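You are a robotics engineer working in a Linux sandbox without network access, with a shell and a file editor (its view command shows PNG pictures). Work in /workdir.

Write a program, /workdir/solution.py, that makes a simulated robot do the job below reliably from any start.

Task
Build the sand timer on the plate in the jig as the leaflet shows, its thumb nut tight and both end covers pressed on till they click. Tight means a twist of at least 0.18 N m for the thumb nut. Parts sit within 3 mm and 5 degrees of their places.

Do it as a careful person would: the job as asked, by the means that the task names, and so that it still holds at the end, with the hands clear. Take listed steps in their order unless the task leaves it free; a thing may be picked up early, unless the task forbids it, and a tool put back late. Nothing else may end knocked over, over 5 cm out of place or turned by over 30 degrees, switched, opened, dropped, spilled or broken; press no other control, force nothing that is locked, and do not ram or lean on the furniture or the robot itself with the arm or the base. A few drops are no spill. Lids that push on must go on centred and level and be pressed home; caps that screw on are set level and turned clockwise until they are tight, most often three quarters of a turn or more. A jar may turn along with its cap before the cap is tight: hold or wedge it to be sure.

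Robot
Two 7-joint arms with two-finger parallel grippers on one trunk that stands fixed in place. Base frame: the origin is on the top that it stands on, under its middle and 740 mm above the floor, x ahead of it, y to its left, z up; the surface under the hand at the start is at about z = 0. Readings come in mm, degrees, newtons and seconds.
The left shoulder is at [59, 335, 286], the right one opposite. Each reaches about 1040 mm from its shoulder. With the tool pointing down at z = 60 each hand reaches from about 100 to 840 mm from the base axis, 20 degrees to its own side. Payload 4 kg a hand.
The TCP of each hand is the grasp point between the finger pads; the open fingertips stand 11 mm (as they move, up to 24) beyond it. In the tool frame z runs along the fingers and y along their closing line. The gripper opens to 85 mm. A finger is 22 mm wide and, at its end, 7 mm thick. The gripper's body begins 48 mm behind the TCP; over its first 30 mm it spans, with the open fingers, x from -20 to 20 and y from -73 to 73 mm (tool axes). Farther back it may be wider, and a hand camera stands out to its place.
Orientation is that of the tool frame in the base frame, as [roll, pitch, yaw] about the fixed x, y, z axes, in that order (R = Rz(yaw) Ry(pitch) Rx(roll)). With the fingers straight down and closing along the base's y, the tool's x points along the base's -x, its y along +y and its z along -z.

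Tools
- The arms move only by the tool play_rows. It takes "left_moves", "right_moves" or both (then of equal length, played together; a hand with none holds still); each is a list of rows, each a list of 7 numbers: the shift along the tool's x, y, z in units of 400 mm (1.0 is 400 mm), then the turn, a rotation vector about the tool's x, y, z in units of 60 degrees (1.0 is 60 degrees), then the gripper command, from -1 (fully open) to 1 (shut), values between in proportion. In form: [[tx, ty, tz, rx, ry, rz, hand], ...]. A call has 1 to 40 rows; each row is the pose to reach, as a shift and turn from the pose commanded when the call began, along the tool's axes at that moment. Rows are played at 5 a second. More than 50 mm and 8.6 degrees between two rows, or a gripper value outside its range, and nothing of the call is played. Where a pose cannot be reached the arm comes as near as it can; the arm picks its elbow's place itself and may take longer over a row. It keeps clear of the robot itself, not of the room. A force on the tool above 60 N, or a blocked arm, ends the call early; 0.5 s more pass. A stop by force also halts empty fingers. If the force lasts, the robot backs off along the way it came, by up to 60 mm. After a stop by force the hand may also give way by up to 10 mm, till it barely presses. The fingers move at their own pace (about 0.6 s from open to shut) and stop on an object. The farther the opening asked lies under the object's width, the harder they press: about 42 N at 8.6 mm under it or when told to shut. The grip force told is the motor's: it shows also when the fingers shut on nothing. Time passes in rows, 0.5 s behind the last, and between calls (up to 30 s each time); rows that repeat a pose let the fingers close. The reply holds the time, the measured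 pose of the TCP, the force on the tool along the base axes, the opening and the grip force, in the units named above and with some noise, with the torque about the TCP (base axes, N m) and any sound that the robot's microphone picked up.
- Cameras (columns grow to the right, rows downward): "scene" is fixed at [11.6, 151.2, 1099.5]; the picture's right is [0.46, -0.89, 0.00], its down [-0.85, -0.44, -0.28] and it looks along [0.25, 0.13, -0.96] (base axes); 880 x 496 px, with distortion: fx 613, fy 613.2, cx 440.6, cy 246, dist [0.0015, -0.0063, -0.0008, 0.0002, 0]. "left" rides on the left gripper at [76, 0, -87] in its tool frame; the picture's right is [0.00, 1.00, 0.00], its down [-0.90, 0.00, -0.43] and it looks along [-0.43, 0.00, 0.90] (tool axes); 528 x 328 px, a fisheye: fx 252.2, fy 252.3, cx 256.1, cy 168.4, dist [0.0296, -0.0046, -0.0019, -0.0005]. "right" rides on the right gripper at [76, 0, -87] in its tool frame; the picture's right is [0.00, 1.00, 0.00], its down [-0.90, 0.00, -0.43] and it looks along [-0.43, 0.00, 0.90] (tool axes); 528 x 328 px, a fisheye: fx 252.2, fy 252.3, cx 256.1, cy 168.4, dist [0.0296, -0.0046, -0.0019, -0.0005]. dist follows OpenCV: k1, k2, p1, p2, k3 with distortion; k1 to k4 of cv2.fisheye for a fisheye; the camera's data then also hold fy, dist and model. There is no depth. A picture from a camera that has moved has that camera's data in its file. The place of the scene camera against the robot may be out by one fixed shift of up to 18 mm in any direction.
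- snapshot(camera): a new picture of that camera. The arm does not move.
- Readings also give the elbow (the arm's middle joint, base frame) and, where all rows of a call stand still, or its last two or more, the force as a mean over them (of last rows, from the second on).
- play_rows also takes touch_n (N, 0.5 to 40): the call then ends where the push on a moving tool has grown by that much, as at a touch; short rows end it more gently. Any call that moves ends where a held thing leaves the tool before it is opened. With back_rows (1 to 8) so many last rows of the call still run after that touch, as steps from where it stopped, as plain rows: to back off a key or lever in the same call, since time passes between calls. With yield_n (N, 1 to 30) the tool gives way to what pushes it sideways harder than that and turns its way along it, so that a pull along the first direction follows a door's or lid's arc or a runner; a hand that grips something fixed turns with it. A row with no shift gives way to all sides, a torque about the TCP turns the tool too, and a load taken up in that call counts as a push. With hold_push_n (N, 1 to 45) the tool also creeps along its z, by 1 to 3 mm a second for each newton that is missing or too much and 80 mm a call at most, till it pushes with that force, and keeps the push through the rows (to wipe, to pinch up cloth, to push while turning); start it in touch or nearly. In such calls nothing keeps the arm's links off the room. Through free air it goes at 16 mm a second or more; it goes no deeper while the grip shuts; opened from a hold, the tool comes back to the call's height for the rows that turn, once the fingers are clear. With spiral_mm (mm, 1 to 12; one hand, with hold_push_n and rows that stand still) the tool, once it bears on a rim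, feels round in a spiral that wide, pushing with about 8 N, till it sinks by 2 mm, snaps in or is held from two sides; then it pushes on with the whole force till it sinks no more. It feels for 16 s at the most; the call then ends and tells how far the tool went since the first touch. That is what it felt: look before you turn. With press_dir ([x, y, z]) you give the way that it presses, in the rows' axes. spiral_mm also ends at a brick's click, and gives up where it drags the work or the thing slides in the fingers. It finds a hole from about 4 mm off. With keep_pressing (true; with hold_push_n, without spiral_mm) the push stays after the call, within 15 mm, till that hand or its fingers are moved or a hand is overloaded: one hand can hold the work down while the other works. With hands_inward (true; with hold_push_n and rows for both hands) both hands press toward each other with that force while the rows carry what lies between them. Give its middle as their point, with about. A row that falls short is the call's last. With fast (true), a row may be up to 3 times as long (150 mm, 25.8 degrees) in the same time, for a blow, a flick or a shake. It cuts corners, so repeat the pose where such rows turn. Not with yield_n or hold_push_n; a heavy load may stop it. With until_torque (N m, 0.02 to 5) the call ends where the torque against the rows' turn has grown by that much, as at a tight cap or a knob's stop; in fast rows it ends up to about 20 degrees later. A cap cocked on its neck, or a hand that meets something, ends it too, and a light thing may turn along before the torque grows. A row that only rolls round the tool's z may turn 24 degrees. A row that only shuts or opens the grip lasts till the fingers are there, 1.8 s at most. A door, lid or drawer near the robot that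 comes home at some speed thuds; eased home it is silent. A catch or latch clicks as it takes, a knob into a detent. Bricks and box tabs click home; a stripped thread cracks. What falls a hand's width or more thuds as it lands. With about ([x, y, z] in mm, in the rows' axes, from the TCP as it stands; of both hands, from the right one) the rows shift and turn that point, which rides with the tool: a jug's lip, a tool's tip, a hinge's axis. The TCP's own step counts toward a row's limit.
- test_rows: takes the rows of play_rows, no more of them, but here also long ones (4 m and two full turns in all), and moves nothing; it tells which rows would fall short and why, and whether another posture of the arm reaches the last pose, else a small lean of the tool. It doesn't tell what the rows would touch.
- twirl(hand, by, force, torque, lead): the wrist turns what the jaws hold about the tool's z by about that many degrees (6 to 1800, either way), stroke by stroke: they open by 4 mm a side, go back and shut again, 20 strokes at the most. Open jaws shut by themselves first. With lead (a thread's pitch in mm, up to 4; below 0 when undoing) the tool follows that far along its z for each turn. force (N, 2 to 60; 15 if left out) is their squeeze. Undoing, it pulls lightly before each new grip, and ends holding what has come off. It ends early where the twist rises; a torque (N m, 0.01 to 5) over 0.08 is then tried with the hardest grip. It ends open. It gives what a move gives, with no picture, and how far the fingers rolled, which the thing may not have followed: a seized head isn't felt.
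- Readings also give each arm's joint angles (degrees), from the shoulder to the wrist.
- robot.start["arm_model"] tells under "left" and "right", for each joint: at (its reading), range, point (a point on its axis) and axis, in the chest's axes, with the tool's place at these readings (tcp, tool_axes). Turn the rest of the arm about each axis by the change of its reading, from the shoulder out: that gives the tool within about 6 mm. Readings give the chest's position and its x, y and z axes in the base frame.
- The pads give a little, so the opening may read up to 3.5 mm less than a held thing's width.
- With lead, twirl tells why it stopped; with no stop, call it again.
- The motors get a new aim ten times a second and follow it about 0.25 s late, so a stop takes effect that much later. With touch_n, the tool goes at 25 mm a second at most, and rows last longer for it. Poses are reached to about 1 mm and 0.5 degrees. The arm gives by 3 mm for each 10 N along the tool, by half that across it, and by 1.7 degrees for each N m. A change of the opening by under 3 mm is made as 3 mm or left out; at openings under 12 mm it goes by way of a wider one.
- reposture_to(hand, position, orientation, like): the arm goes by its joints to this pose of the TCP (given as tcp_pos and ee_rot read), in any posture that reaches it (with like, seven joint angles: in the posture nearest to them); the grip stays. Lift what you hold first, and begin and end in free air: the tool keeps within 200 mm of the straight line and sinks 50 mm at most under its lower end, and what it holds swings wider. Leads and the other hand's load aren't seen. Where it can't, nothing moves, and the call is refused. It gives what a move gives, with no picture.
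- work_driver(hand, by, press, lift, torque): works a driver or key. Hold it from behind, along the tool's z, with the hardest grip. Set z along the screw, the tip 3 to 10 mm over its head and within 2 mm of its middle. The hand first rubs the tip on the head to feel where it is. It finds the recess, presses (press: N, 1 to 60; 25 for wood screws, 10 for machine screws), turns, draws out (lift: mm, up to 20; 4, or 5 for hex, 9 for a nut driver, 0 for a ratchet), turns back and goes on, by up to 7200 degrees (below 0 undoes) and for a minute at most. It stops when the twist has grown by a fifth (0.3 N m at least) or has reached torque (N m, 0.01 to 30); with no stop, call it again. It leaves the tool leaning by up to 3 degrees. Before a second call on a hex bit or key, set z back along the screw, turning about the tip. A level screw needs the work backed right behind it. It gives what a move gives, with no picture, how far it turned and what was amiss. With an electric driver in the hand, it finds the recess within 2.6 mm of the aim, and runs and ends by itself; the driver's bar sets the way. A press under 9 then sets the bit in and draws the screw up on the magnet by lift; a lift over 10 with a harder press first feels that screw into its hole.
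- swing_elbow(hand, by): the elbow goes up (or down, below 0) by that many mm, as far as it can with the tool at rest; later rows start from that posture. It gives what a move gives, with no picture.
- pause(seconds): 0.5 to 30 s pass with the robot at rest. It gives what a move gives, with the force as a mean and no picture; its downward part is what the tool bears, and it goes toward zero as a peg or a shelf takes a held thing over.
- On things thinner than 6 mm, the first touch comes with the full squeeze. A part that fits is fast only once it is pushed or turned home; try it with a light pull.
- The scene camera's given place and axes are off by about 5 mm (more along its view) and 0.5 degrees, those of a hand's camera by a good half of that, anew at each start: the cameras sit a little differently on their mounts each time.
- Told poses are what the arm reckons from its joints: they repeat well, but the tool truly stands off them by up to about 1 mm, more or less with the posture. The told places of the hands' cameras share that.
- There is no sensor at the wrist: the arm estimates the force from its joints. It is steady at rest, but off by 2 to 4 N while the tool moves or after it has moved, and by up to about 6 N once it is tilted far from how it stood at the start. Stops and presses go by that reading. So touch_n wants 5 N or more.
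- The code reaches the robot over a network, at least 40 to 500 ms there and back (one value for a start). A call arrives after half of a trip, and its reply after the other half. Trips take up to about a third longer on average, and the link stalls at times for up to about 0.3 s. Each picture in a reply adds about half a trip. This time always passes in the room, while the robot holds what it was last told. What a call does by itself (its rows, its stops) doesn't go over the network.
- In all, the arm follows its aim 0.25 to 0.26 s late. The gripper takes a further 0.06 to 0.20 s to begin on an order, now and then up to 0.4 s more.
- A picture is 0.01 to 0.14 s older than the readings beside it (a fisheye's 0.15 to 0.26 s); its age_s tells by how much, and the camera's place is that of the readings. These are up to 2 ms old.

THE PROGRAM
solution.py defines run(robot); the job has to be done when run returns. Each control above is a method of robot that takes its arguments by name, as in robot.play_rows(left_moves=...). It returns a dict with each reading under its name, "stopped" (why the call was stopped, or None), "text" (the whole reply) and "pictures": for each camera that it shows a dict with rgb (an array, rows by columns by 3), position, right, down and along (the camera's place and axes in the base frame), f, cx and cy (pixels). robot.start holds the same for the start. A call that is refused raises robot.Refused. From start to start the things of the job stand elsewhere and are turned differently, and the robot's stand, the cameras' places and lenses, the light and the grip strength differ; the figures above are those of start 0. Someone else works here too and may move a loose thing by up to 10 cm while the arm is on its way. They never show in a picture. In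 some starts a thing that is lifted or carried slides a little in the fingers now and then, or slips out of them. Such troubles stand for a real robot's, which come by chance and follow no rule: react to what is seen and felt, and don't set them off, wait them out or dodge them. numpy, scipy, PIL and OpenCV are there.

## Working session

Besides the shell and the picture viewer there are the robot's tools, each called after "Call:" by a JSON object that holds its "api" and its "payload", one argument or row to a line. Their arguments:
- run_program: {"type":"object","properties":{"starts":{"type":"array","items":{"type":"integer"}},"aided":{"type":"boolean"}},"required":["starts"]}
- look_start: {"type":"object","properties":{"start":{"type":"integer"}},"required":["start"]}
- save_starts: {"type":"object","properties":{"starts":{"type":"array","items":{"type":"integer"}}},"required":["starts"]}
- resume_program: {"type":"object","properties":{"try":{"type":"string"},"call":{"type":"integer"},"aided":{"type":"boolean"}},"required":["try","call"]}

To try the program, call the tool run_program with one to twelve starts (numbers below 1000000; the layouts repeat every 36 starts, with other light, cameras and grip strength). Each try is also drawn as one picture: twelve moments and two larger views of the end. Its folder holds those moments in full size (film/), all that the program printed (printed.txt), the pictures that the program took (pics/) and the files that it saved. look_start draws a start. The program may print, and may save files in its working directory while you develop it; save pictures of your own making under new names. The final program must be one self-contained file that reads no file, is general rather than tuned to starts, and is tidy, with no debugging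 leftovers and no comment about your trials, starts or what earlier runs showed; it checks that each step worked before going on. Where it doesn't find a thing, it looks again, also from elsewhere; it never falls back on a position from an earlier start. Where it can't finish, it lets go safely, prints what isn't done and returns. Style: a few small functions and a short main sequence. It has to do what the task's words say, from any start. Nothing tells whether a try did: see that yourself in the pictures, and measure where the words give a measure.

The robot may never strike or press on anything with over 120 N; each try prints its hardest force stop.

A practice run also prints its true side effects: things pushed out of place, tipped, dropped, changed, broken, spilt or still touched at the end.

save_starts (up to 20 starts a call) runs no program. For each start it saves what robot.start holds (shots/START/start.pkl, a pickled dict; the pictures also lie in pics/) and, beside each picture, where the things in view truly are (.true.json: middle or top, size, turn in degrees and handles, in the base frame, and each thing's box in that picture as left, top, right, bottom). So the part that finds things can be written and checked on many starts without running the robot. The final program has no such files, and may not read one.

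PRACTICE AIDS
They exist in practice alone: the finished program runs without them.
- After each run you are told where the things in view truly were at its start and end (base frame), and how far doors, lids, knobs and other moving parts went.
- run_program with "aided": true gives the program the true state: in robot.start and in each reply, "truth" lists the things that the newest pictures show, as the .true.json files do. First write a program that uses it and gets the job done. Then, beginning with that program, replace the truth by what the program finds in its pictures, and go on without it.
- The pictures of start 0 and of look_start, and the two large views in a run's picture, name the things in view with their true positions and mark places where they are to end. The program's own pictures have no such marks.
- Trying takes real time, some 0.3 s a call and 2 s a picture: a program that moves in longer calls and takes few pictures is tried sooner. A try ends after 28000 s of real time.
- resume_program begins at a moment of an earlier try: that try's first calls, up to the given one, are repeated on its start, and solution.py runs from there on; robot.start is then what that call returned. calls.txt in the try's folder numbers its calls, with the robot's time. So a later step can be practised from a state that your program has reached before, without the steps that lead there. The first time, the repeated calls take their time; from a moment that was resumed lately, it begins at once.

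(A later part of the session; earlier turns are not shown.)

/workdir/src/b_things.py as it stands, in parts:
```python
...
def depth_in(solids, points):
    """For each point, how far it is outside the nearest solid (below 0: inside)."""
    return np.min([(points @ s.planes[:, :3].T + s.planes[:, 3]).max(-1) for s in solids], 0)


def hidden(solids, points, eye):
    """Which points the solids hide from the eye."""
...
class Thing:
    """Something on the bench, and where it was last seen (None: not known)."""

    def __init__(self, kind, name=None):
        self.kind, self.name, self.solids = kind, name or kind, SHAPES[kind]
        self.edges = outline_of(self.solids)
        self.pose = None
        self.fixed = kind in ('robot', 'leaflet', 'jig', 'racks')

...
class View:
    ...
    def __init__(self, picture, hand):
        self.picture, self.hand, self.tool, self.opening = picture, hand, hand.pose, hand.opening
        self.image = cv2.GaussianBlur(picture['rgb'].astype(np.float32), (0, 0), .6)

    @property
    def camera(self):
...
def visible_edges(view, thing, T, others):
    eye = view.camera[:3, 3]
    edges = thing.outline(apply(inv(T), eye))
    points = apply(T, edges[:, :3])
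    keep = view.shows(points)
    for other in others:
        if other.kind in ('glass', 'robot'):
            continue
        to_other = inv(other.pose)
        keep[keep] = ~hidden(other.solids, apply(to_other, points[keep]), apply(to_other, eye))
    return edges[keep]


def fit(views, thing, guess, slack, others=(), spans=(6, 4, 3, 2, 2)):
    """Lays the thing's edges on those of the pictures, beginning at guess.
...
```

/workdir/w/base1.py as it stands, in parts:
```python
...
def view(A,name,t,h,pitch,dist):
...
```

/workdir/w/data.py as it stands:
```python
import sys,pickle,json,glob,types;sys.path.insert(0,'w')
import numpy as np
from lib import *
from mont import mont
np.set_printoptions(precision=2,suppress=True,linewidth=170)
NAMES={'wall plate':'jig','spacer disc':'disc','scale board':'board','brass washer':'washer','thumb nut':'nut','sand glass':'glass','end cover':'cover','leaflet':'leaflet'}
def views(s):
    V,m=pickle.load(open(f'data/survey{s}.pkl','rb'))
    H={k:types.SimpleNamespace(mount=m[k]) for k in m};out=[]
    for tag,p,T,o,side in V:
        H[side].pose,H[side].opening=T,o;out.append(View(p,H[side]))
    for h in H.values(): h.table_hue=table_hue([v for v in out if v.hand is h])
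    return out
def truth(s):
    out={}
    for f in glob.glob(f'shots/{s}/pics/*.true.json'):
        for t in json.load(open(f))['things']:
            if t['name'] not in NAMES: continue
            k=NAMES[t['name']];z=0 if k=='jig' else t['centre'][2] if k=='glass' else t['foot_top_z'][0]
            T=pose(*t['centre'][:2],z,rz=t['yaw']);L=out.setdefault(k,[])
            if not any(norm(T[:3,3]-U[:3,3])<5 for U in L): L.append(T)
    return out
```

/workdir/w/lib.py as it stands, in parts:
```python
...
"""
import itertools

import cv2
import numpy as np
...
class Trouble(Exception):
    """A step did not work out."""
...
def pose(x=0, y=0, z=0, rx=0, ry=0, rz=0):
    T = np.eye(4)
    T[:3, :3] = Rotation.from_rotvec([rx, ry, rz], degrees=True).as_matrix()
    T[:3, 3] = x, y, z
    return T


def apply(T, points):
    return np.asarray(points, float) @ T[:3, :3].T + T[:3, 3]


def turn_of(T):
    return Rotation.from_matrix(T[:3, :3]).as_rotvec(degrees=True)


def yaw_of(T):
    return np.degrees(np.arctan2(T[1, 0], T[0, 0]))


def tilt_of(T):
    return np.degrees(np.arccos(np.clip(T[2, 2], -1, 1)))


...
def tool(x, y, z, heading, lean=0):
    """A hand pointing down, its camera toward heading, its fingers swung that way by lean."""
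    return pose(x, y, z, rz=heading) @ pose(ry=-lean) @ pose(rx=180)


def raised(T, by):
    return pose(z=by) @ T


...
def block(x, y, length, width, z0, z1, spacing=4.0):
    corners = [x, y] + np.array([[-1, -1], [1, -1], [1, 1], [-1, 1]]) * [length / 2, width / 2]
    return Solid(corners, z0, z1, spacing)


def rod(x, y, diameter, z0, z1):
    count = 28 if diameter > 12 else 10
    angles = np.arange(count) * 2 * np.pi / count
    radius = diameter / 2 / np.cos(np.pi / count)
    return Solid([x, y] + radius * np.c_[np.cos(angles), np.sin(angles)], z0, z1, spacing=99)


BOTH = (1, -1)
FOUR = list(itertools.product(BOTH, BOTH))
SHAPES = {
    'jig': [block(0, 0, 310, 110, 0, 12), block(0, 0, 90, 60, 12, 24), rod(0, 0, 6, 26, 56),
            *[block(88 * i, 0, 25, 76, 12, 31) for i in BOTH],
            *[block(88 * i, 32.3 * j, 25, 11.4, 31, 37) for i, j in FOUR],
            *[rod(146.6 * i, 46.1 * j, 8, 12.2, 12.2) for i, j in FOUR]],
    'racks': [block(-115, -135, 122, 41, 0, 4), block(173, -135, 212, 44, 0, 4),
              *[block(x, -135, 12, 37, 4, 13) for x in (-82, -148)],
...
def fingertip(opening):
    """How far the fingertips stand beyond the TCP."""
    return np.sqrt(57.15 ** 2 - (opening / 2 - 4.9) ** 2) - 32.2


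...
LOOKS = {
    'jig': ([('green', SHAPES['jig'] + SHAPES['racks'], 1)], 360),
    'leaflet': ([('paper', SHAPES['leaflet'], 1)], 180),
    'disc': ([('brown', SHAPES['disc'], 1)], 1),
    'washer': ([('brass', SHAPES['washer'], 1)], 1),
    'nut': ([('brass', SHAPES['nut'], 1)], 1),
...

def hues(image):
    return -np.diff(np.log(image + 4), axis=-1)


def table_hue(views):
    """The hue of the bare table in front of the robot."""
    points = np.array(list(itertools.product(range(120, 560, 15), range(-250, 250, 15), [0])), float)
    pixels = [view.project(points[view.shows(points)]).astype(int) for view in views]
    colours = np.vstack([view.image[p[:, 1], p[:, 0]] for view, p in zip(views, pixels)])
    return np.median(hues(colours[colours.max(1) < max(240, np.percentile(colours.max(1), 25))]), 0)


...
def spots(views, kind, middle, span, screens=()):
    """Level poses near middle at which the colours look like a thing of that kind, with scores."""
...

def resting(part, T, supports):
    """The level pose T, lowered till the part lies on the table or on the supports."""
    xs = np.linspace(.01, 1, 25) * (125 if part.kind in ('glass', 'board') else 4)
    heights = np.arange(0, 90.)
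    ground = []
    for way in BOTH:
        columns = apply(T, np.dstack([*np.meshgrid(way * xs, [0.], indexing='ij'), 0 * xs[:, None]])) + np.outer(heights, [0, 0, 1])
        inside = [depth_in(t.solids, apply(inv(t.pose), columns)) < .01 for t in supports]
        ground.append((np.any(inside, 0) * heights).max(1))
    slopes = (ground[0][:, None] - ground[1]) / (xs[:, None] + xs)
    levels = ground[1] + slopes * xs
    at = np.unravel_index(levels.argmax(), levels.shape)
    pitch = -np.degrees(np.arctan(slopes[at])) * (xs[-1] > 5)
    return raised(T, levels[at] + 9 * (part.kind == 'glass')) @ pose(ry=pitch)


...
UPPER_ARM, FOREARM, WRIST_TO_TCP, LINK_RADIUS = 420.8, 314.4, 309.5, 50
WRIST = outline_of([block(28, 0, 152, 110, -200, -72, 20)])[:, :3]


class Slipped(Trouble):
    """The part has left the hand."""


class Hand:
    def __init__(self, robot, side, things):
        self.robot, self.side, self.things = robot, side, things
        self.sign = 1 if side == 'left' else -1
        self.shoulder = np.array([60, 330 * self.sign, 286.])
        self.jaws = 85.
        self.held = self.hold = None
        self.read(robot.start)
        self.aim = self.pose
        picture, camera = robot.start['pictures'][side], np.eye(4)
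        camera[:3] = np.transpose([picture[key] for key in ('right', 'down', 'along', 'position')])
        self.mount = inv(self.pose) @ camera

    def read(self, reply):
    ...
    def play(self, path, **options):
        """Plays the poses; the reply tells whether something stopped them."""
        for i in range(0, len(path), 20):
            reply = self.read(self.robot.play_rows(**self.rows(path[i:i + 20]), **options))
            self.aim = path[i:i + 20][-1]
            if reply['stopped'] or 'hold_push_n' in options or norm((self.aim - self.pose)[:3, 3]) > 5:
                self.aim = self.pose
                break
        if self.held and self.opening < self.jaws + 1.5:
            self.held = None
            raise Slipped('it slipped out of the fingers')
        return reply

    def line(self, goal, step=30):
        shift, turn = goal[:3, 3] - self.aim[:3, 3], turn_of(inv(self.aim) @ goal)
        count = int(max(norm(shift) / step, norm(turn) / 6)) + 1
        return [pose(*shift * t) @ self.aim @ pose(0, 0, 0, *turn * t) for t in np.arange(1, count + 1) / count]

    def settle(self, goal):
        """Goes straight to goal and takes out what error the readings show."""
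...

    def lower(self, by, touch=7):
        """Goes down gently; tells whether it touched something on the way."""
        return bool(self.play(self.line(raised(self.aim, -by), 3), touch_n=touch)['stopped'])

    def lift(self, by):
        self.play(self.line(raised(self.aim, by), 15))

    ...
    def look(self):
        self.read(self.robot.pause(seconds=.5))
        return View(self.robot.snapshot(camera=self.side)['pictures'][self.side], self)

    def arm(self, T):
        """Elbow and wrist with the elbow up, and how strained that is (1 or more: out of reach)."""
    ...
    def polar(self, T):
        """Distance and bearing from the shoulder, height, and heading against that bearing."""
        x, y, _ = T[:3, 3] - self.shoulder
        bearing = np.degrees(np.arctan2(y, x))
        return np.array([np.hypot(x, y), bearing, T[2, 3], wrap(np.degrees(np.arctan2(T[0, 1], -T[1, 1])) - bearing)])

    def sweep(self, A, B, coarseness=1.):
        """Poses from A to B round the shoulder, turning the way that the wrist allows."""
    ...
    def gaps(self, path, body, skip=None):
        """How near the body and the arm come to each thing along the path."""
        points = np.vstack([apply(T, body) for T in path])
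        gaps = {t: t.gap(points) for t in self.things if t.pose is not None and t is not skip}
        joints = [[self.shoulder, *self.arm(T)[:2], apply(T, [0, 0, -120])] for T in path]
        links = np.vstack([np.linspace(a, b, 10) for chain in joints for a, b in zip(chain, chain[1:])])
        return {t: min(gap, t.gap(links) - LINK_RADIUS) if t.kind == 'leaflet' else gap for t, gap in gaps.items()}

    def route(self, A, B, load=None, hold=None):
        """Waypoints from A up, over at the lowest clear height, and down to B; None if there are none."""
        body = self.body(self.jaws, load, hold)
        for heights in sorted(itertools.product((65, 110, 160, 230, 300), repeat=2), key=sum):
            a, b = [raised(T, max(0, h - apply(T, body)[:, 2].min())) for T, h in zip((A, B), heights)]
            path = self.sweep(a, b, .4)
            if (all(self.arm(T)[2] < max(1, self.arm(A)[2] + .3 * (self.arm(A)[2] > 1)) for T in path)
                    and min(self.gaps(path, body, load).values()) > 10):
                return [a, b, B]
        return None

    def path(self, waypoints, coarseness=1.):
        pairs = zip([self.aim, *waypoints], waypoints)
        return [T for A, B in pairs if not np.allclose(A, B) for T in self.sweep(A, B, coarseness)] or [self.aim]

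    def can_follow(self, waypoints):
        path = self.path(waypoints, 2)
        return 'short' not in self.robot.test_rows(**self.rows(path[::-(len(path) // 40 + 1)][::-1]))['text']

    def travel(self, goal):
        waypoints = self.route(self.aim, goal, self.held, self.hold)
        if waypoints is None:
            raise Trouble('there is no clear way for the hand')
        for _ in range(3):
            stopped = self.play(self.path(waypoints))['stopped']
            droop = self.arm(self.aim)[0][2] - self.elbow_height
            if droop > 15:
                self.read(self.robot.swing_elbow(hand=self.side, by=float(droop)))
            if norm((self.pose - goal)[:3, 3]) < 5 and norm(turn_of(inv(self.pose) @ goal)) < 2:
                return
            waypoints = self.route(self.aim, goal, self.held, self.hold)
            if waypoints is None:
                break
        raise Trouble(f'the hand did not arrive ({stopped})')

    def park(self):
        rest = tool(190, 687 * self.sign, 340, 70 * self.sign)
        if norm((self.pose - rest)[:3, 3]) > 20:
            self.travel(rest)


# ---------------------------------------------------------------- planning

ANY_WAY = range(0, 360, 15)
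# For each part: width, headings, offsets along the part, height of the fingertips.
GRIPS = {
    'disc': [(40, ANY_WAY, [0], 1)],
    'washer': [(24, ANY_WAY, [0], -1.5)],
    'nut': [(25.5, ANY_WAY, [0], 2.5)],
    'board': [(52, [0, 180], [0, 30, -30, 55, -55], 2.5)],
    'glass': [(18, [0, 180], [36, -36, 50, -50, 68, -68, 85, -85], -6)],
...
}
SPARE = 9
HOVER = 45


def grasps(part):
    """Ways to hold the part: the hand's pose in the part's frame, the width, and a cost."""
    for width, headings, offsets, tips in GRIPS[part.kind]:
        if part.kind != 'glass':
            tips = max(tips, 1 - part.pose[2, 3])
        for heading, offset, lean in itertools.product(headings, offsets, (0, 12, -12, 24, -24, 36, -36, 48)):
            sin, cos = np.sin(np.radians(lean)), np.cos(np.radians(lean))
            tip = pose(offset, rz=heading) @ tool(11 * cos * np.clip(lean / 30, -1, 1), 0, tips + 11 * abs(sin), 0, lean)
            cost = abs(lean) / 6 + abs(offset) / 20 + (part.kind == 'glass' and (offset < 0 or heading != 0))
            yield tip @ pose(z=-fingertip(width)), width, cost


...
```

```bash
cd /workdir && python3 - <<'E'
s=open('src/a_geom.py').read()
s=s.replace("""    'jig': [block(0, 0, 310, 110, 0, 12), block(0, 0, 90, 60, 12, 24), rod(0, 0, 6, 26, 56),
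            *[block(88 * i, 0, 25, 76, 12, 31) for i in BOTH],
""","""    'jig': [block(0, 0, 310, 110, 0, 12), *[block(88 * i, 0, 25, 76, 12, 31) for i in BOTH],
""")
s=s.replace("""    'racks': [""","""    'plate': [block(0, 0, 90, 60, 12, 24.5, 3), rod(0, 0, 6, 26, 56), *[rod(34 * i, 0, 6, 26, 26) for i in BOTH]],
    'racks': [""")
open('src/a_geom.py','w').write(s)

s=open('src/b_things.py').read()
s=s.replace("""    def __init__(self, kind, name=None):
        self.kind, self.name, self.solids = kind, name or kind, SHAPES[kind]
""","""    def __init__(self, kind):
        self.kind, self.solids = kind, SHAPES[kind]
""").replace("kind in ('robot', 'leaflet', 'jig', 'racks')","kind in ('robot', 'leaflet', 'jig', 'plate', 'racks')\n        self.round = kind in ('disc', 'washer', 'nut')")
s=s.replace("""        self.image = cv2.GaussianBlur(picture['rgb'].astype(np.float32), (0, 0), .6)
""","""        self.image = cv2.GaussianBlur(picture['rgb'].astype(np.float32), (0, 0), .6)
        self.held = {hand.held: hand.held.pose} if hand.held else {}
""")
a=s.index("    for other in others:");b=s.index("    return edges[keep]")
s=s[:a]+"""    for other in others:
        if other is not thing and other.pose is not None and other.kind not in ('glass', 'robot'):
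            to_other = inv(view.held.get(other, other.pose))
            keep[keep] = ~hidden(other.solids, apply(to_other, points[keep]), apply(to_other, eye))
"""+s[b:]
open('src/b_things.py','w').write(s)

s=open('src/c_find.py').read()
s=s[:s.index('def resting')]
s=s.replace("('green', SHAPES['jig'] + SHAPES['racks'], 1)","('green', SHAPES['jig'] + SHAPES['racks'], 1)")
s+='''def ground(things, points):
    """The height of the fixed things at these points of the table."""
    heights = np.arange(90.)
    columns = points[:, None] * [1, 1, 0] + np.outer(heights, [0, 0, 1])
    inside = [depth_in(t.solids, apply(inv(t.pose), columns)) < .01 for t in things if t.fixed]
    return (np.any(inside, 0) * heights).max(1)


def resting(part, T, things):
    """How the part would lie at T's place, on the table or on the fixed things."""
    T = pose(*T[:2, 3], rz=yaw_of(T))
    if part.kind not in ('glass', 'board'):
        return raised(T, ground(things, apply(T, [(3 * i, 3 * j, 0) for i, j in FOUR])).max())
    xs = np.linspace(1, 125, 25)
    ahead, behind = [ground(things, apply(T, np.outer(xs, [way, 0, 0]))) for way in BOTH]
    slopes = (ahead[:, None] - behind) / (xs[:, None] + xs)
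    levels = behind + slopes * xs
    return raised(T, levels.max() + 9 * (part.kind == 'glass')) @ pose(ry=-np.degrees(slopes.flat[levels.argmax()]))


def candidates(kind, views, things, middle, span):
    """Poses within span of middle at which the views show such a part, each with a score."""
    part, screens = Thing(kind), [t for t in things if t.kind == 'leaflet']
    for T, score in itertools.islice(spots(views, kind, middle, span, screens), 5):
        for shift in (0, -9, 9, -18, 18) if kind == 'board' else (0,):
            guess = resting(part, T @ pose(shift), things)
            fitted, share, _ = fit(views, part, guess, [6, 6, .5, .1, .1, 4], things, (6, 4, 3, 2))
            if share + score > LEAST_SCORE[kind]:
                yield share + score, fitted


def locate(parts, views, things, middle, span):
    """Finds the parts in the views, surest first; those that are not seen get no pose."""
    for part in parts:
        part.pose = None
    found = [(score, kind, T) for kind in {part.kind for part in parts}
             for score, T in candidates(kind, views, things, middle, span)]
    for _, kind, T in sorted(found, key=lambda item: -item[0]):
        lost = [part for part in parts if part.kind == kind and part.pose is None]
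        taken = [t for t in things if t.kind in LOOKS and t.pose is not None
                 and LOOKS[t.kind][0][0][0] == LOOKS[kind][0][0][0] and norm((t.pose - T)[:2, 3]) < 15]
        if lost and not taken:
            lost[0].pose = T
'''
s=s.replace('''

def hues(image)''','''LEAST_SCORE = {'disc': 1.1, 'washer': .55, 'nut': .7, 'cover': 1.1, 'board': 1.1, 'glass': .95}


def hues(image)''')
open('src/c_find.py','w').write(s)

s=open('src/d_hand.py').read()
s=s.replace('''class Slipped(Trouble):
    """The part has left the hand."""


''','')
s=s.replace("        self.held = self.hold = None\n","        self.held = self.hold = self.table_hue = None\n")
s=s.replace("""        if self.held and self.opening < self.jaws + 1.5:
            self.held = None
            raise Slipped('it slipped out of the fingers')
""","""        if self.held and self.opening < self.jaws + SQUEEZE - 4:
            self.held = None
            raise Trouble('it slipped out of the fingers')
""")
s=s.replace("WRIST = outline_of","SQUEEZE = 12\nWRIST = outline_of")
s=s.replace("def lower(self, by, touch=7):","def lower(self, height):").replace('''"""Goes down gently; tells whether it touched something on the way."""
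        return bool(self.play(self.line(raised(self.aim, -by), 3), touch_n=touch)['stopped'])''','''"""Goes down gently, to that height or to a touch."""
        self.play(self.line(raised(self.aim, height - self.pose[2, 3]), 3), touch_n=6)

    def push(self, force, **options):
        """Pushes straight down with that force."""
        return self.play([self.aim] * 6, hold_push_n=force, press_dir=(-self.aim[2, :3]).tolist(), **options)''')
a=s.index("    def route(");b=s.index("    def path(")
s=s[:a]+'''    def fits(self, T, gap):
        """Whether the hand, as it is, can stand at T with that gap to all things."""
        body = self.body(self.jaws, self.held, self.hold)
        return self.arm(T)[2] < 1 and min(self.gaps([T], body, self.held).values()) > gap

    def route(self, goal):
        """Waypoints that lead up, over at the lowest clear height, and down to goal."""
        ends, body = (self.aim, goal), self.body(self.jaws, self.held, self.hold)
        at_ends = self.gaps(ends, body, self.held)
        strain = max(1, self.arm(self.aim)[2] + .3 * (self.arm(self.aim)[2] > 1))
        for heights in sorted(itertools.product((0, 65, 110, 160, 230, 300), repeat=2), key=sum):
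            if min(heights) == 0 and norm((self.aim - goal)[:2, 3]) > 100:
                continue
            waypoints = [raised(T, max(0, h - apply(T, body)[:, 2].min())) for T, h in zip(ends, heights)] + [goal]
            over = self.sweep(*waypoints[:2], .4)
            if (all(self.arm(T)[2] < strain for T in over)
                    and all(gap > 12 - 4 * (at_ends[t] < 14) for t, gap in self.gaps(over, body, self.held).items())):
                return waypoints
        raise Trouble('there is no clear way for the hand')

'''+s[b:]
a=s.index("    def can_follow(");b=s.index("    def park(")
s=s[:a]+'''    def travel(self, goal):
        for _ in range(3):
            stopped = self.play(self.path(self.route(goal)))['stopped']
            droop = self.arm(self.aim)[0][2] - self.elbow_height
            if droop > 15:
                self.read(self.robot.swing_elbow(hand=self.side, by=float(droop)))
            if norm((self.pose - goal)[:3, 3]) < 5 and norm(turn_of(inv(self.pose) @ goal)) < 2:
                return
        raise Trouble(f'the hand did not arrive ({stopped})')

    def look_from(self, T):
        self.travel(T)
        return self.look()

    def look_twice(self, T):
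        """A picture from beside T, then one from T, so that heights can be told."""
        beside = [raised(T, rise) @ pose(y=shift) for shift in (65, -65, 35, -35, 0) for rise in (35, 70, 10)]
        return [self.look_from(next((U for U in beside if self.fits(U, 15)), T)), self.look_from(T)]

    def viewpoint(self, target, distance, twist):
        """A pose from which the camera sees the target; None if there is none."""
        bearing = self.polar(pose(*target))[1]
        poses = [pose(*target, rz=bearing) @ pose(ry=-lean) @ tool(0, 0, distance + more, twist)
                 for more in (0, 60, 150) for lean in (0, 15, -15, 30, 45)]
        return next((T for T in poses if self.fits(T, 20)), None)

'''+s[b:]
s=s.replace("def path(self, waypoints, coarseness=1.):","def path(self, waypoints):").replace("for T in self.sweep(A, B, coarseness)] or","for T in self.sweep(A, B)] or")
open('src/d_hand.py','w').write(s)
E
cat > src/f_job.py <<'E'


# ---------------------------------------------------------------- the bench

SURVEY = [(230, 480, 12), (460, 330, 12), (690, 130, 22), (250, 130, 12)]
WHOLE_TABLE = np.array([480., 100.]), 620


class Bench:
    """The things and the two hands. One hand works at a time; the other waits aside."""

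    def __init__(self, robot):
        self.robot = robot
        self.things = [Thing(kind) for kind in [*SHAPES, 'cover']]
        self.hands = [Hand(robot, side, self.things) for side in ('left', 'right')]
        self['robot'].pose = np.eye(4)

    def __getitem__(self, kind):
        return next(thing for thing in self.things if thing.kind == kind)

    def loose(self):
        return [thing for thing in self.things if not thing.fixed]

    def use(self, hand, opening=85):
        for other in self.hands:
            if other is not hand:
                other.park()
        hand.jaws = opening
        return hand

    def survey(self, turn=0):
        """Pictures of the whole table; with turn, from other places."""
        views = []
        for hand in self.hands:
            poses = [tool(x - abs(turn), (y + turn) * hand.sign, 380, turn * hand.sign, lean) for x, y, lean in SURVEY]
            seen = [self.use(hand).look_from(T) for T in poses if hand.fits(T, 20)]
            if hand.table_hue is None:
                hand.table_hue = table_hue(seen)
            views += seen
        return views

    def set_jig(self, T):
        self['jig'].pose = self['plate'].pose = self['racks'].pose = T


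def find_jig(bench, views):
    """Finds the jig and the leaflet behind it; tells whether they were seen."""
    seen = {}
    for thing, slack in (bench['jig'], 8), (bench['leaflet'], 20):
        fits = []
        for T, score in itertools.islice(spots(views, thing.kind, *WHOLE_TABLE), 3):
            if seen and (inv(T) @ seen['jig'])[1, 3] > 0:
                T = T @ pose(rz=180)
            T, share, _ = fit(views, thing, T, [slack, slack, .5, .1, .1, 4], spans=(8, 6, 4, 3, 2))
            fits.append((share + score, T))
        score, seen[thing.kind] = max(fits, key=lambda item: item[0], default=(0, None))
        if score < .6:
            return False
    bench.set_jig(seen['jig'])
    bench['leaflet'].pose = seen['leaflet']
    return True


def calibrate(bench, hand, far_views):
    """Finds how the camera sits on the hand by looking at the jig from several sides."""
    jig = bench['jig']
    bench.use(hand)
    poses = [hand.viewpoint(jig.pose[:3, 3], 150, twist) for twist in (-100, 0, 100)]
    views = [hand.look_from(T) for T in poses if T is not None] + [view for view in far_views if view.hand is hand]
    for spans in (12, 8, 6, 4, 3), (4, 3, 2, 2):
        T, share, correction = fit(views, jig, jig.pose, [8, 8, 1, .1, .1, 3, 4, 4, 4, .5, .5, .5], bench.things, spans)
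        hand.mount = hand.mount @ correction
        bench.set_jig(T)
    if share < .45:
        raise Trouble('the jig does not look as expected')


def take_stock(bench):
    for hand in bench.hands:
        hand.lift(380 - hand.pose[2, 3])
    views = []
    for turn in 0, 30, -30:
        views += bench.survey(turn)
        if find_jig(bench, views):
            break
    else:
        raise Trouble('the jig or the leaflet is not to be seen')
    for hand in bench.hands[::-1]:
        calibrate(bench, hand, views)
    locate(bench.loose(), views, bench.things, *WHOLE_TABLE)


def search(bench, part):
    """Looks for the part round where it last was, then all over the table."""
    if part.pose is not None:
        middle = part.pose[:3, 3] * [1, 1, 0]
        hand = bench.use(min(bench.hands, key=lambda hand: abs(hand.polar(part.pose)[0] - 450)))
        poses = [hand.viewpoint(middle, 240, twist) for twist in (-90, 0, 90)]
        locate([part], [hand.look_from(T) for T in poses if T is not None], bench.things, middle, 200)
    for turn in 0, 30, -30:
        if part.pose is None:
            locate(bench.loose(), bench.survey(turn), bench.things, *WHOLE_TABLE)
    if part.pose is None:
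        raise Trouble('it is not to be seen')


def measure(views, part, guess, things):
    """The part's pose from close pictures, with its height and tilt, and the share of its edges found."""
    roll, yaw = .01 if part.kind == 'glass' else 2, .01 if part.round else 3
    return fit(views, part, guess, [4, 4, 4, roll, 2, yaw], things, (8, 6, 4, 3, 2, 2))[:2]


def offset(part, A, B):
    """How far the part's outline moves from pose A to pose B."""
    if part.round:
        A = A @ pose(rz=yaw_of(inv(A) @ B))
    return norm(apply(A - B, part.edges[:, :3]), axis=1).max()


# ---------------------------------------------------------------- handling

def inspect(bench, hand, part, grasp):
    """Looks closely at the part from over the grasp; tells whether it lies as was thought."""
    thought = part.pose
    views = hand.look_twice(raised(thought @ grasp, HOVER))
    part.pose, share = measure(views, part, thought, bench.things)
    if share < .5:
        part.pose = thought
        search(bench, part)
        return False
    flat = resting(part, part.pose, bench.things)
    if part.kind != 'glass' and offset(part, flat, part.pose) < 3:
        part.pose = fit(views, part, flat, [2, 2, .1, .05, .05, .01 if part.round else 2], bench.things, (3, 2, 2))[0]
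    return offset(part, thought, part.pose) < 6


def pick(hand, part, grasp, width):
    goal = part.pose @ grasp
    hand.settle(raised(goal, 20))
    hand.lower(goal[2, 3])
    if hand.pose[2, 3] > goal[2, 3] + 2:
        raise Trouble('the fingers met something on the way down')
    hand.grip(width - SQUEEZE)
    if abs(hand.opening - width) > 3.5:
        hand.grip(width + SPARE)
        raise Trouble('the fingers did not close on it')
    hand.held, hand.hold = part, inv(grasp)
    hand.hold[[0, 2], 3] = (inv(hand.pose) @ part.pose)[[0, 2], 3]
    hand.lift(25)


def fetch(bench, part, goals):
    """Takes the part so that it can be brought to one of the goals; returns the hand and that goal."""
    for _ in range(6):
        if part.pose is None:
            search(bench, part)
        plan = best_plan(bench.hands, part, goals)
        if plan is None:
            return None, None
        hand, grasp, width, goal = plan
        if inspect(bench, bench.use(hand, width + SPARE), part, grasp) and clear(hand, part, grasp, width) > 0:
            pick(hand, part, grasp, width)
            return hand, goal
    raise Trouble('it could not be taken')


def regard_load(bench, hand, view):
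    """Takes account of a part that has slid in the fingers."""
    part = hand.held
    T, share, _ = fit([view], part, part.pose, [3, 3, 2, .01 if part.kind == 'glass' else 4, 4, .01 if part.round else 1],
                      bench.things, (10, 6, 4, 3, 2, 2))
    if share > .5 and offset(part, T, part.pose) > 1.5:
        hand.hold = inv(hand.pose) @ T
        hand.hold[1, 3] = 0


def release(hand):
    hand.held = None
    hand.grip(hand.opening + SPARE)
    hand.lift(HOVER)


def put_down(bench, hand, goal):
    """Lays the held part on the table."""
    regard_load(bench, hand, hand.look_from(raised(goal @ inv(hand.hold), 25)))
    hand.settle(raised(goal @ inv(hand.hold), 15))
    hand.lower(hand.pose[2, 3] - 19)
    release(hand)


def move_aside(bench, part, seats):
    """Moves the part to a free place from which it can be brought to its seat."""
    hand, goal = fetch(bench, part, free_places(bench.hands, bench.things, part, seats))
    if hand is None:
        raise Trouble(f'the {part.kind} is out of reach')
    put_down(bench, hand, goal)


def insert(bench, hand, base, seat, entry):
    """Sets the held part on its seat on the base; entry is the height at which they first meet."""
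    part = hand.held
    for _ in range(3):
        views = hand.look_twice(raised(base.pose @ seat @ inv(hand.hold), entry + 12))
        regard_load(bench, hand, views[-1])
        T, share, _ = fit(views, base, base.pose, [2, 2, .5, .05, .05, 1], bench.things, (6, 4, 3, 2, 2))
        if share < .4:
            raise Trouble(f'the {base.kind} is not where it was')
        base.pose = T
        goal = base.pose @ seat @ inv(hand.hold)
        hand.settle(raised(goal, entry + 3))
        hand.lower(goal[2, 3] - (.5 if part.kind == 'cover' else 3))
        if hand.pose[2, 3] > goal[2, 3] + min(entry - 2, 3) and part.kind != 'glass':
            hand.push(5 if part.kind == 'cover' else 8, spiral_mm=4)
        if hand.pose[2, 3] < goal[2, 3] + min(entry - 1.5, 3.5) or part.kind == 'glass':
            return release(hand)
        hand.lift(12)
    raise Trouble('it does not go in')


def sits(bench, hand, part, goal):
    """Looks from where the hand stands whether the part is at the goal."""
    part.pose, share = measure(hand.look_twice(hand.aim), part, goal, bench.things)
    return share > .45 and offset(part, part.pose, goal) < 4


def back_off(bench):
    """After a trouble: lifts the hands clear, and lays down what they still hold."""
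    for hand in bench.hands:
        if hand.pose[2, 3] < 140:
            hand.lift(40)
        if hand.held:
            places = [T for T in free_places(bench.hands, bench.things, hand.held) if hand.fits(raised(T @ inv(hand.hold), 25), 10)]
            put_down(bench, hand, places[0])


# ---------------------------------------------------------------- the steps

def turns_of(part, seat):
    return [seat @ pose(rz=turn) for turn in (ANY_WAY if part.round else (0, 180))]


def install(bench, part, base, seat, entry):
    """Brings the part to its seat on the base, beginning anew when something goes wrong."""
    seats = turns_of(part, base.pose @ seat)
    for attempt in range(8):
        try:
            hand, goal = fetch(bench, part, seats)
            if hand is None:
                obstacle = in_the_way(bench.hands, bench.loose(), part, seats)
                move_aside(bench, obstacle, seats if obstacle is part else None)
                continue
            seat = inv(base.pose) @ goal
            insert(bench, hand, base, seat, entry)
            if sits(bench, hand, part, base.pose @ seat):
                part.pose, part.fixed = base.pose @ seat, True
                return
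            raise Trouble('it does not sit right')
        except Trouble as trouble:
            print(f'{part.kind}: {trouble}; trying again')
            back_off(bench)
            search(bench, part)
    raise Trouble(f'the {part.kind} could not be fitted')


def tighten(bench, nut, board):
    """Runs the nut down the stud until it takes the torque."""
    home = board.pose @ pose(z=15)
    poses = [(hand, tool(*home[:2, 3], nut.pose[2, 3] + 2.5 + fingertip(25.5), hand.polar(home)[1])) for hand in bench.hands]
    hand, T = min(poses, key=lambda item: item[0].arm(item[1])[2])
    views = bench.use(hand, 25.5 + SPARE).look_twice(raised(T, HOVER))
    T[:2, 3] = measure(views, nut, nut.pose, bench.things)[0][:2, 3]
    hand.settle(raised(T, 15))
    hand.settle(T)
    hand.grip(25.5 - SQUEEZE)
    hand.push(6)
    for _ in range(8):
        stopped = hand.read(bench.robot.twirl(hand=hand.side, by=1800, force=20, torque=TIGHT, lead=1))['stopped']
        if stopped:
            break
    hand.aim = hand.pose
    hand.grip(25.5 + SPARE)
    hand.lift(HOVER)
    nut.pose = measure(hand.look_twice(hand.aim), nut, home, bench.things)[0]
    if 'torque asked for' not in str(stopped) or nut.pose[2, 3] > home[2, 3] + 2:
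        raise Trouble(f'the nut did not get tight ({stopped})')
    nut.pose = home


def press_covers(bench, covers):
    """Puts a hand on each cover, so that the timer cannot tip, and presses each till it clicks."""
    pairs = min(([*zip(bench.hands, order)] for order in (covers, covers[::-1])),
                key=lambda pairs: sum(hand.polar(cover.pose)[0] ** 2 for hand, cover in pairs))
    pairs.sort(key=lambda pair: -pair[1].pose[0, 3])
    bench.use(pairs[0][0])
    for hand, cover in pairs:
        hand.jaws = PRESS_OPENING
        T = pressing_pose(hand, cover)
        hand.travel(raised(T, 25))
        hand.settle(raised(T, 2))
    rows = {key: moves for hand in bench.hands for key, moves in hand.rows([hand.aim] * 8).items()}
    reply = bench.robot.play_rows(**rows, hold_push_n=5)
    clicked = []
    for hand, cover in pairs:
        hand.read(reply)
        hand.aim = hand.pose
        if any(re.search('heard.*(snap|click)', hand.push(force)['text']) for force in (24, 32, 42)):
            clicked.append(cover)
        hand.push(5)
    for hand, cover in pairs[::-1]:
        hand.lift(HOVER)
    for hand, cover in pairs[::-1]:
        hand.park()
    if len(clicked) < len(covers):
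        raise Trouble('a cover did not click')


def run(robot):
    bench = Bench(robot)
    plate, board, nut = bench['plate'], bench['board'], bench['nut']
    covers = [thing for thing in bench.things if thing.kind == 'cover']
    steps = [
        ('find the parts', take_stock),
        ('spacer disc', install, bench['disc'], plate, pose(z=26), 30),
        ('scale board', install, board, plate, pose(z=32), 24),
        ('washer', install, bench['washer'], board, pose(z=12), 12),
        ('thumb nut on the stud', install, nut, board, pose(z=20.7), 3.5),
        ('thumb nut tight', tighten, nut, board),
        ('sand glass', install, bench['glass'], board, pose(z=39), 10),
        ('first cover', install, covers[0], board, pose(123, 0, 40.2), 9.5),
        ('second cover', install, covers[1], board, pose(-123, 0, 40.2), 9.5),
        ('covers pressed home', press_covers, covers)]
    try:
        while steps:
            steps[0][1](bench, *steps[0][2:])
            steps.pop(0)
    except (Trouble, robot.Refused) as trouble:
        print(f'Stopped: {trouble}. Not done:', ', '.join(step[0] for step in steps))
        back_off(bench)
    for hand in bench.hands:
        hand.park()
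E
python3 - <<'E'
s=open('/workdir/src/e_plan.py').read()
s=s[:s.index('def grasps')]
s=s.replace("HOVER = 45\n","HOVER = 45\nPRESS_OPENING = 14\nTIGHT = .28\n")
s+='''def reaching(offset, heading, lean, tips, width):
    """The hand's pose in a part's frame, with its lowest fingertip at the height tips."""
    sin, cos = np.sin(np.radians(lean)), np.cos(np.radians(lean))
    tip = tool(11 * cos * np.clip(lean / 30, -1, 1), 0, tips + 11 * abs(sin), 0, lean)
    return pose(offset, rz=heading) @ tip @ pose(z=-fingertip(width))


def grasps(part):
    """Ways to hold the part: the hand's pose in the part's frame, the width, and a cost."""
    for width, headings, offsets, tips in GRIPS[part.kind]:
        if part.kind != 'glass':
            tips = max(tips, 1 - part.pose[2, 3])
        for heading, offset, lean in itertools.product(headings, offsets, LEANS):
            cost = abs(lean) / 6 + abs(offset) / 20 + (part.kind == 'glass' and (offset < 0 or heading != 0))
            yield reaching(offset, heading, lean, tips, width), width, cost


def strain(hand, T):
    return max(hand.arm(raised(T, z))[2] for z in (0, HOVER + 20))


def effort(hand, T):
    """How awkward it is for the hand to work at T; infinite where it cannot."""
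    value = strain(hand, T)
    return 3 * value ** 3 + (hand.polar(T)[3] / 140) ** 2 if value < 1 else np.inf


def room(hand, T, width, part):
    """The smallest gap to other things as the open hand comes down to T."""
    path = [raised(T, z) for z in (0, 5, 11, 18, 26, 35, HOVER)]
    return min(gap - 8 * (thing.kind == 'leaflet') for thing, gap in hand.gaps(path, hand.body(width + SPARE), part).items())


def clear(hand, part, grasp, width):
    """The room for that grasp; none if the fingers would meet the table."""
    T = part.pose @ grasp
    return room(hand, T, width, part) if apply(T, hand.body(width))[:, 2].min() > -.5 else -1


def covered(part, things):
    """Whether another loose part lies on this one."""
    above = apply(part.pose, part.edges[:, :3] * [.7, .7, 1]) + [0, 0, 8]
    return any(t.gap(above) < -2 for t in things if not t.fixed and t is not part and t.pose is not None)


def best_plan(hands, part, goals):
    """The best way to take the part and bring it to one of the goals: hand, grasp, width, goal; or None."""
    if covered(part, hands[0].things):
        return None
    ways = [(cost + effort(hand, part.pose @ grasp), hand, grasp, width)
            for hand, (grasp, width, cost) in itertools.product(hands, grasps(part))]
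    least, best = np.inf, None
    for cost, hand, grasp, width in sorted(ways, key=lambda way: way[0]):
        if cost >= least:
            break
        gap = clear(hand, part, grasp, width)
        if gap < 1:
            continue
        costs = [cost + max(0, 6 - gap) + effort(hand, goal @ grasp) for goal in goals]
        for i in np.argsort(costs)[:8]:
            if costs[i] < least and room(hand, goals[i] @ grasp, width, part) > -2.5:
                least, best = costs[i], (hand, grasp, width, goals[i])
    return best


def in_the_way(hands, loose, part, goals):
    """The loose part without which there would be a plan; else the part itself, which has to be taken anew."""
    for other in loose:
        if other is not part and other.pose is not None and other.gap(apply(part.pose, part.edges[:, :3])) < 60:
            was, other.pose = other.pose, None
            plan, other.pose = best_plan(hands, part, goals), was
            if plan:
                return other
    return part


def free_places(hands, things, part, seats=None):
    """Free places on the table near the jig, nearest first; with seats, those that lead on to one of them."""
    jig, was = next(t for t in things if t.kind == 'jig').pose, part.pose
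    places = [jig @ pose(x, y, 9 * (part.kind == 'glass'), rz=turn) for x in range(-320, 321, 40)
              for y in range(-240, 41, 40) for turn in ([0] if part.round else range(0, 360, 45))]
    places = [T for T in places if min(hand.polar(T)[0] for hand in hands) > 260 and T[0, 3] > 130
              and min(t.gap(apply(T, part.edges[::3, :3])) for t in things if t is not part and t.pose is not None) > 35]
    found = []
    for T in sorted(places, key=lambda T: norm((T - jig)[:2, 3]) + norm((T - was)[:2, 3]) / 2):
        part.pose = T
        if len(found) < 16 and (seats is None or best_plan(hands, part, seats)):
            found += turns_of(part, T) if part.round else [T]
    part.pose = was
    return found


def pressing_pose(hand, cover):
    """The easiest pose with the fingertips on the middle of the cover."""
    poses = [(abs(lean) / 3, cover.pose @ reaching(0, heading, lean, 17, PRESS_OPENING))
             for heading in ANY_WAY for lean in LEANS[:5]]
    for _, T in sorted(poses, key=lambda item: item[0] + effort(hand, item[1])):
        if strain(hand, T) < 1 and room(hand, T, PRESS_OPENING, cover) > 3:
            return T
    raise Trouble('a cover is out of reach')
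'''
s=s.replace("SPARE = 9","LEANS = (0, 12, -12, 24, -24, 36, -36, 48)\nSPARE = 9")
open('/workdir/src/e_plan.py','w').write(s)
s=open('/workdir/src/a_geom.py').read().replace("import itertools\n","import itertools\nimport re\n");open('/workdir/src/a_geom.py','w').write(s)
E
cat > mk.sh <<'E'
#!/bin/sh
cd /workdir; cat src/a_geom.py src/b_things.py src/c_find.py src/d_hand.py src/e_plan.py src/f_job.py > w/lib.py
cat w/lib.py "$@" > solution.py
E
chmod +x mk.sh; ./mk.sh
cat > w/mock.py <<'E'
"""Whole sequence with a perfect robot and true poses: tests planning and routes only."""
import data,lib,time,sys,traceback
from data import *
from multiprocessing import Pool
class Robot:
    class Refused(Exception): pass
    def __init__(s,n):
        s.start=pickle.load(open(f'shots/{n}/start.pkl','rb'));s.log=[];s.rows=0
def play(h,path,**o):
    h.robot.rows+=len(path);h.aim=h.pose=path[-1];h.twist=h.polar(h.pose)[3];h.elbow_height=9999
    h.opening=h.jaws+(SQUEEZE if h.held or getattr(h,'closing',0) else 0)
    if h.held: h.held.pose=h.pose@h.hold
    return {'stopped':None,'text':'heard: snap'}
def grip(h,w):
    h.closing=w<h.jaws;h.jaws=w;play(h,[h.aim]);h.closing=0
Hand.play=play;Hand.grip=grip;Hand.look=lambda h:types.SimpleNamespace(hand=h);Hand.read0=Hand.read
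Hand.read=lambda h,r:(h.read0(r) if 'left_tcp_pos' in r else r)
Hand.settle=lambda h,T:play(h,[T])
lib.fit=lambda v,t,g,*a,**k:(g,1.,np.eye(4));lib.table_hue=lambda v:0
Robot.twirl=lambda s,**k:{'stopped':'torque asked for'};Robot.play_rows=lambda s,**k:{}
pick0=lib.pick
def pick(h,p,g,w):
    h.robot.log.append(f'{p.kind[:2]}:{h.side[0]}'+(f'{180-tilt_of(g):.0f}' if tilt_of(g)<179 else '')+(f'@{g[0,3]:.0f}' if p.kind in('board','glass') else '')+(f'w34' if w==34 else '')+(f'(gap{clear(h,p,g,w):.0f})' if clear(h,p,g,w)<5 else ''));pick0(h,p,g,w)
lib.pick=pick
pd0=lib.put_down
def pd(b,h,g): h.robot.log.append('aside');p=h.held;pd0(b,h,g);p.pose=g
lib.put_down=pd
def one(n):
    tr=truth(n);R=Robot(n);t0=time.time()
    def fj(b,v): b.set_jig(tr['jig'][0]);b['leaflet'].pose=tr['leaflet'][0];return True
    def loc(parts,v,things,*a):
        for p in parts:
            if p.pose is None:
                p.pose=tr[p.kind].pop()
                if p.kind=='glass':
                    T=resting(p,p.pose,things);T[2,3]=p.pose[2,3];p.pose=T
    lib.find_jig=fj;lib.locate=loc;lib.print=lambda *a:R.log.append('!!'+' '.join(a)[:70])
    try: lib.run(R)
    except Exception as e: R.log.append(traceback.format_exc()[-400:])
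    return f'{n} {time.time()-t0:.0f}s {R.rows} '+' '.join(R.log[:14])
with Pool(2) as p:
    for o in p.imap(one,[int(a) for a in sys.argv[1:]] or range(36)): print(o)
E
OMP_NUM_THREADS=1 timeout 570 python3 w/mock.py
```

```text
0 23s 245 !!disc: there is no clear way for the hand; trying again !!disc: there is no clear way for the hand; trying again !!disc: there is no clear way for the hand; trying again !!disc: there is no clear way for the hand; trying again !!disc: there is no clear way for the hand; trying again !!disc: there is no clear way for the hand; trying again !!disc: there is no clear way for the hand; trying again !!disc: there is no clear way for the hand; trying again !!Stopped: the disc could not be fitted. Not done: spacer disc, scale bo
1 5s 889 di:r bo:l@-0 wa:r nu:r gl:l@36 co:r co:r
2 7s 816 di:r bo:l12@0 wa:r nu:r gl:r@36 co:l co:l36(gap3)
3 14s 271 di:l !!board: there is no clear way for the hand; trying again !!board: there is no clear way for the hand; trying again !!board: there is no clear way for the hand; trying again !!board: there is no clear way for the hand; trying again !!board: there is no clear way for the hand; trying again !!board: there is no clear way for the hand; trying again !!board: there is no clear way for the hand; trying again !!board: there is no clear way for the hand; trying again !!Stopped: the board could not be fitted. Not done: scale board, washer,
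4 16s 565 di:r bo:l12@0 wa:r nu:r !!glass: there is no clear way for the hand; trying again !!glass: there is no clear way for the hand; trying again !!glass: there is no clear way for the hand; trying again !!glass: there is no clear way for the hand; trying again !!glass: there is no clear way for the hand; trying again !!glass: there is no clear way for the hand; trying again !!glass: there is no clear way for the hand; trying again !!glass: there is no clear way for the hand; trying again !!Stopped: the glass could not be fitted. Not done: sand glass, first co
5 5s 932 di:r bo:l@-0 wa:r nu:r gl:l@36 co:l co:r
6 6s 857 di:r bo:l12@-0 wa:r nu:r gl:l@36 co:l co:l
7 11s 982 di:r bo:l@-0 wa:r nu:r12 gl:r@36 co:l co:r
8 10s 796 di:r bo:l12@0 wa:r nu:r gl:r@36(gap4) co:r co:r12 !!Stopped: there is no clear way for the hand. Not done: covers pressed  le "/workdir/w/lib.py", line 601, in park
    self.travel(rest)
    ~~~~~~~~~~~^^^^^^
  File "/workdir/w/lib.py", line 574, in travel
    stopped = self.play(self.path(self.route(goal)))['stopped']
                                  ~~~~~~~~~~^^^^^^
  File "/workdir/w/lib.py", line 566, in route
    raise Trouble('there is no clear way for the hand')
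lib.Trouble: there is no clear way for the hand

9 14s 952 di:l bo:r36@33 aside bo:r24@30 wa:l nu:l gl:l@36 co:r(gap1) co:r !!Stopped: there is no clear way for the hand. Not done: covers pressed  le "/workdir/w/lib.py", line 601, in park
    self.travel(rest)
    ~~~~~~~~~~~^^^^^^
  File "/workdir/w/lib.py", line 574, in travel
    stopped = self.play(self.path(self.route(goal)))['stopped']
                                  ~~~~~~~~~~^^^^^^
  File "/workdir/w/lib.py", line 566, in route
    raise Trouble('there is no clear way for the hand')
lib.Trouble: there is no clear way for the hand

10 5s 935 di:r bo:l12@0 wa:r nu:l12 gl:l@36 co:l co:l
11 7s 948 di:r bo:l12@-0 wa:r nu:r gl:r@36 co:l co:l
12 4s 886 di:r bo:l12@0 wa:r nu:r gl:l@36 co:r co:r
13 7s 963 di:r bo:l12@0 gl:r@36 aside wa:r nu:r gl:r@36 co:l co:r
14 18s 712 di:l bo:r@-0 wa:l nu:l gl:l@-36 co:r36w34 aside !!cover: there is no clear way for the hand; trying again !!cover: there is no clear way for the hand; trying again !!cover: there is no clear way for the hand; trying again !!cover: there is no clear way for the hand; trying again !!cover: there is no clear way for the hand; trying again !!cover: there is no clear way for the hand; trying again !!cover: there is no clear way for the hand; trying again
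15 7s 948 di:r bo:l12@0 wa:r nu:l gl:r@-50 co:l co:l36
16 11s 996 di:r12 bo:l12@0 wa:r nu:r12 gl:r@-36 co:l co:r
17 6s 1013 di:r bo:l24@-0 wa:r nu:r gl:r@36 co:l co:r
18 17s 765 di:l bo:l12@0 wa:l nu:r gl:r@50 co:l !!cover: there is no clear way for the hand; trying again !!cover: there is no clear way for the hand; trying again !!cover: there is no clear way for the hand; trying again !!cover: there is no clear way for the hand; trying again !!cover: there is no clear way for the hand; trying again !!cover: there is no clear way for the hand; trying again !!cover: there is no clear way for the hand; trying again !!cover: there is no clear way for the hand; trying again
19 19s 536 di:r bo:l12@0 wa:r nu:r !!glass: there is no clear way for the hand; trying again !!glass: there is no clear way for the hand; trying again !!glass: there is no clear way for the hand; trying again !!glass: there is no clear way for the hand; trying again !!glass: there is no clear way for the hand; trying again !!glass: there is no clear way for the hand; trying again !!glass: there is no clear way for the hand; trying again !!glass: there is no clear way for the hand; trying again !!Stopped: the glass could not be fitted. Not done: sand glass, first co
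20 21s 629 di:r bo:r@0 wa:r nu:r !!glass: there is no clear way for the hand; trying again !!glass: there is no clear way for the hand; trying again !!glass: there is no clear way for the hand; trying again !!glass: there is no clear way for the hand; trying again !!glass: there is no clear way for the hand; trying again !!glass: there is no clear way for the hand; trying again !!glass: there is no clear way for the hand; trying again !!glass: there is no clear way for the hand; trying again !!Stopped: the glass could not be fitted. Not done: sand glass, first co
21 12s 916 di:l bo:r@-0 gl:r@-36 aside wa:l nu:l gl:r@36 co:r48 co:l !!Stopped: there is no clear way for the hand. Not done: covers pressed  le "/workdir/w/lib.py", line 601, in park
    self.travel(rest)
    ~~~~~~~~~~~^^^^^^
  File "/workdir/w/lib.py", line 574, in travel
    stopped = self.play(self.path(self.route(goal)))['stopped']
                                  ~~~~~~~~~~^^^^^^
  File "/workdir/w/lib.py", line 566, in route
    raise Trouble('there is no clear way for the hand')
lib.Trouble: there is no clear way for the hand

22 4s 849 di:r bo:l@-0 wa:r nu:r gl:l@50 co:l co:l
23 7s 1065 di:r bo:l@0 wa:r nu:r gl:l@-36 co:l co:r24
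24 9s 952 di:l bo:r@0 wa:l nu:r gl:l@-36 co:r co:r
25 16s 1129 di:r bo:l@0 wa:r nu:r gl:l@85 co:l co:r12w34 aside co:l
26 9s 501 di:r bo:l12@0 wa:r !!nut: there is no clear way for the hand; trying again !!nut: there is no clear way for the hand; trying again !!nut: there is no clear way for the hand; trying again !!nut: there is no clear way for the hand; trying again !!nut: there is no clear way for the hand; trying again !!nut: there is no clear way for the hand; trying again !!nut: there is no clear way for the hand; trying again !!nut: there is no clear way for the hand; trying again !!Stopped: the nut could not be fitted. Not done: thumb nut on the stud,
27 9s 1135 di:r bo:l12@0 wa:r nu:l gl:l@-36 co:l co:r24
28 9s 588 di:r bo:r@-0 wa:r nu:r gl:l@36(gap4) !!cover: there is no clear way for the hand; trying again !!cover: there is no clear way for the hand; trying again !!cover: there is no clear way for the hand; trying again !!cover: there is no clear way for the hand; trying again !!cover: there is no clear way for the hand; trying again !!cover: there is no clear way for the hand; trying again !!cover: there is no clear way for the hand; trying again !!cover: there is no clear way for the hand; trying again !!Stopped: the cover could not be fitted. Not done: first cover, second 
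29 7s 925 di:r bo:l12@0 wa:r nu:r gl:l@36 co:l co:l
30 13s 998 di:l bo:l@-0 wa:r nu:r gl:r@36 !!cover: there is no clear way for the hand; trying again co:l24 co:r12
31 5s 852 di:r bo:l@0 wa:r nu:l gl:l@36 co:r co:l
32 5s 945 di:r bo:l12@0 wa:r nu:l gl:r@36 co:l co:l
33 5s 911 di:r bo:l12@0 wa:r nu:l gl:r@-36 co:r co:l
34 6s 785 di:r bo:l12@0 wa:r nu:r gl:l@68 co:l co:r !!Stopped: there is no clear way for the hand. Not done: covers pressed  le "/workdir/w/lib.py", line 601, in park
    self.travel(rest)
    ~~~~~~~~~~~^^^^^^
  File "/workdir/w/lib.py", line 574, in travel
    stopped = self.play(self.path(self.route(goal)))['stopped']
                                  ~~~~~~~~~~^^^^^^
  File "/workdir/w/lib.py", line 566, in route
    raise Trouble('there is no clear way for the hand')
lib.Trouble: there is no clear way for the hand

35 10s 819 di:l bo:l@-0 wa:l nu:r gl:l@36 co:l24 co:l12w34 aside co:l !!Stopped: there is no clear way for the hand. Not done: covers pressed  le "/workdir/w/lib.py", line 601, in park
    self.travel(rest)
    ~~~~~~~~~~~^^^^^^
  File "/workdir/w/lib.py", line 574, in travel
    stopped = self.play(self.path(self.route(goal)))['stopped']
                                  ~~~~~~~~~~^^^^^^
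  File "/workdir/w/lib.py", line 566, in route
    raise Trouble('there is no clear way for the hand')
lib.Trouble: there is no clear way for the hand
```

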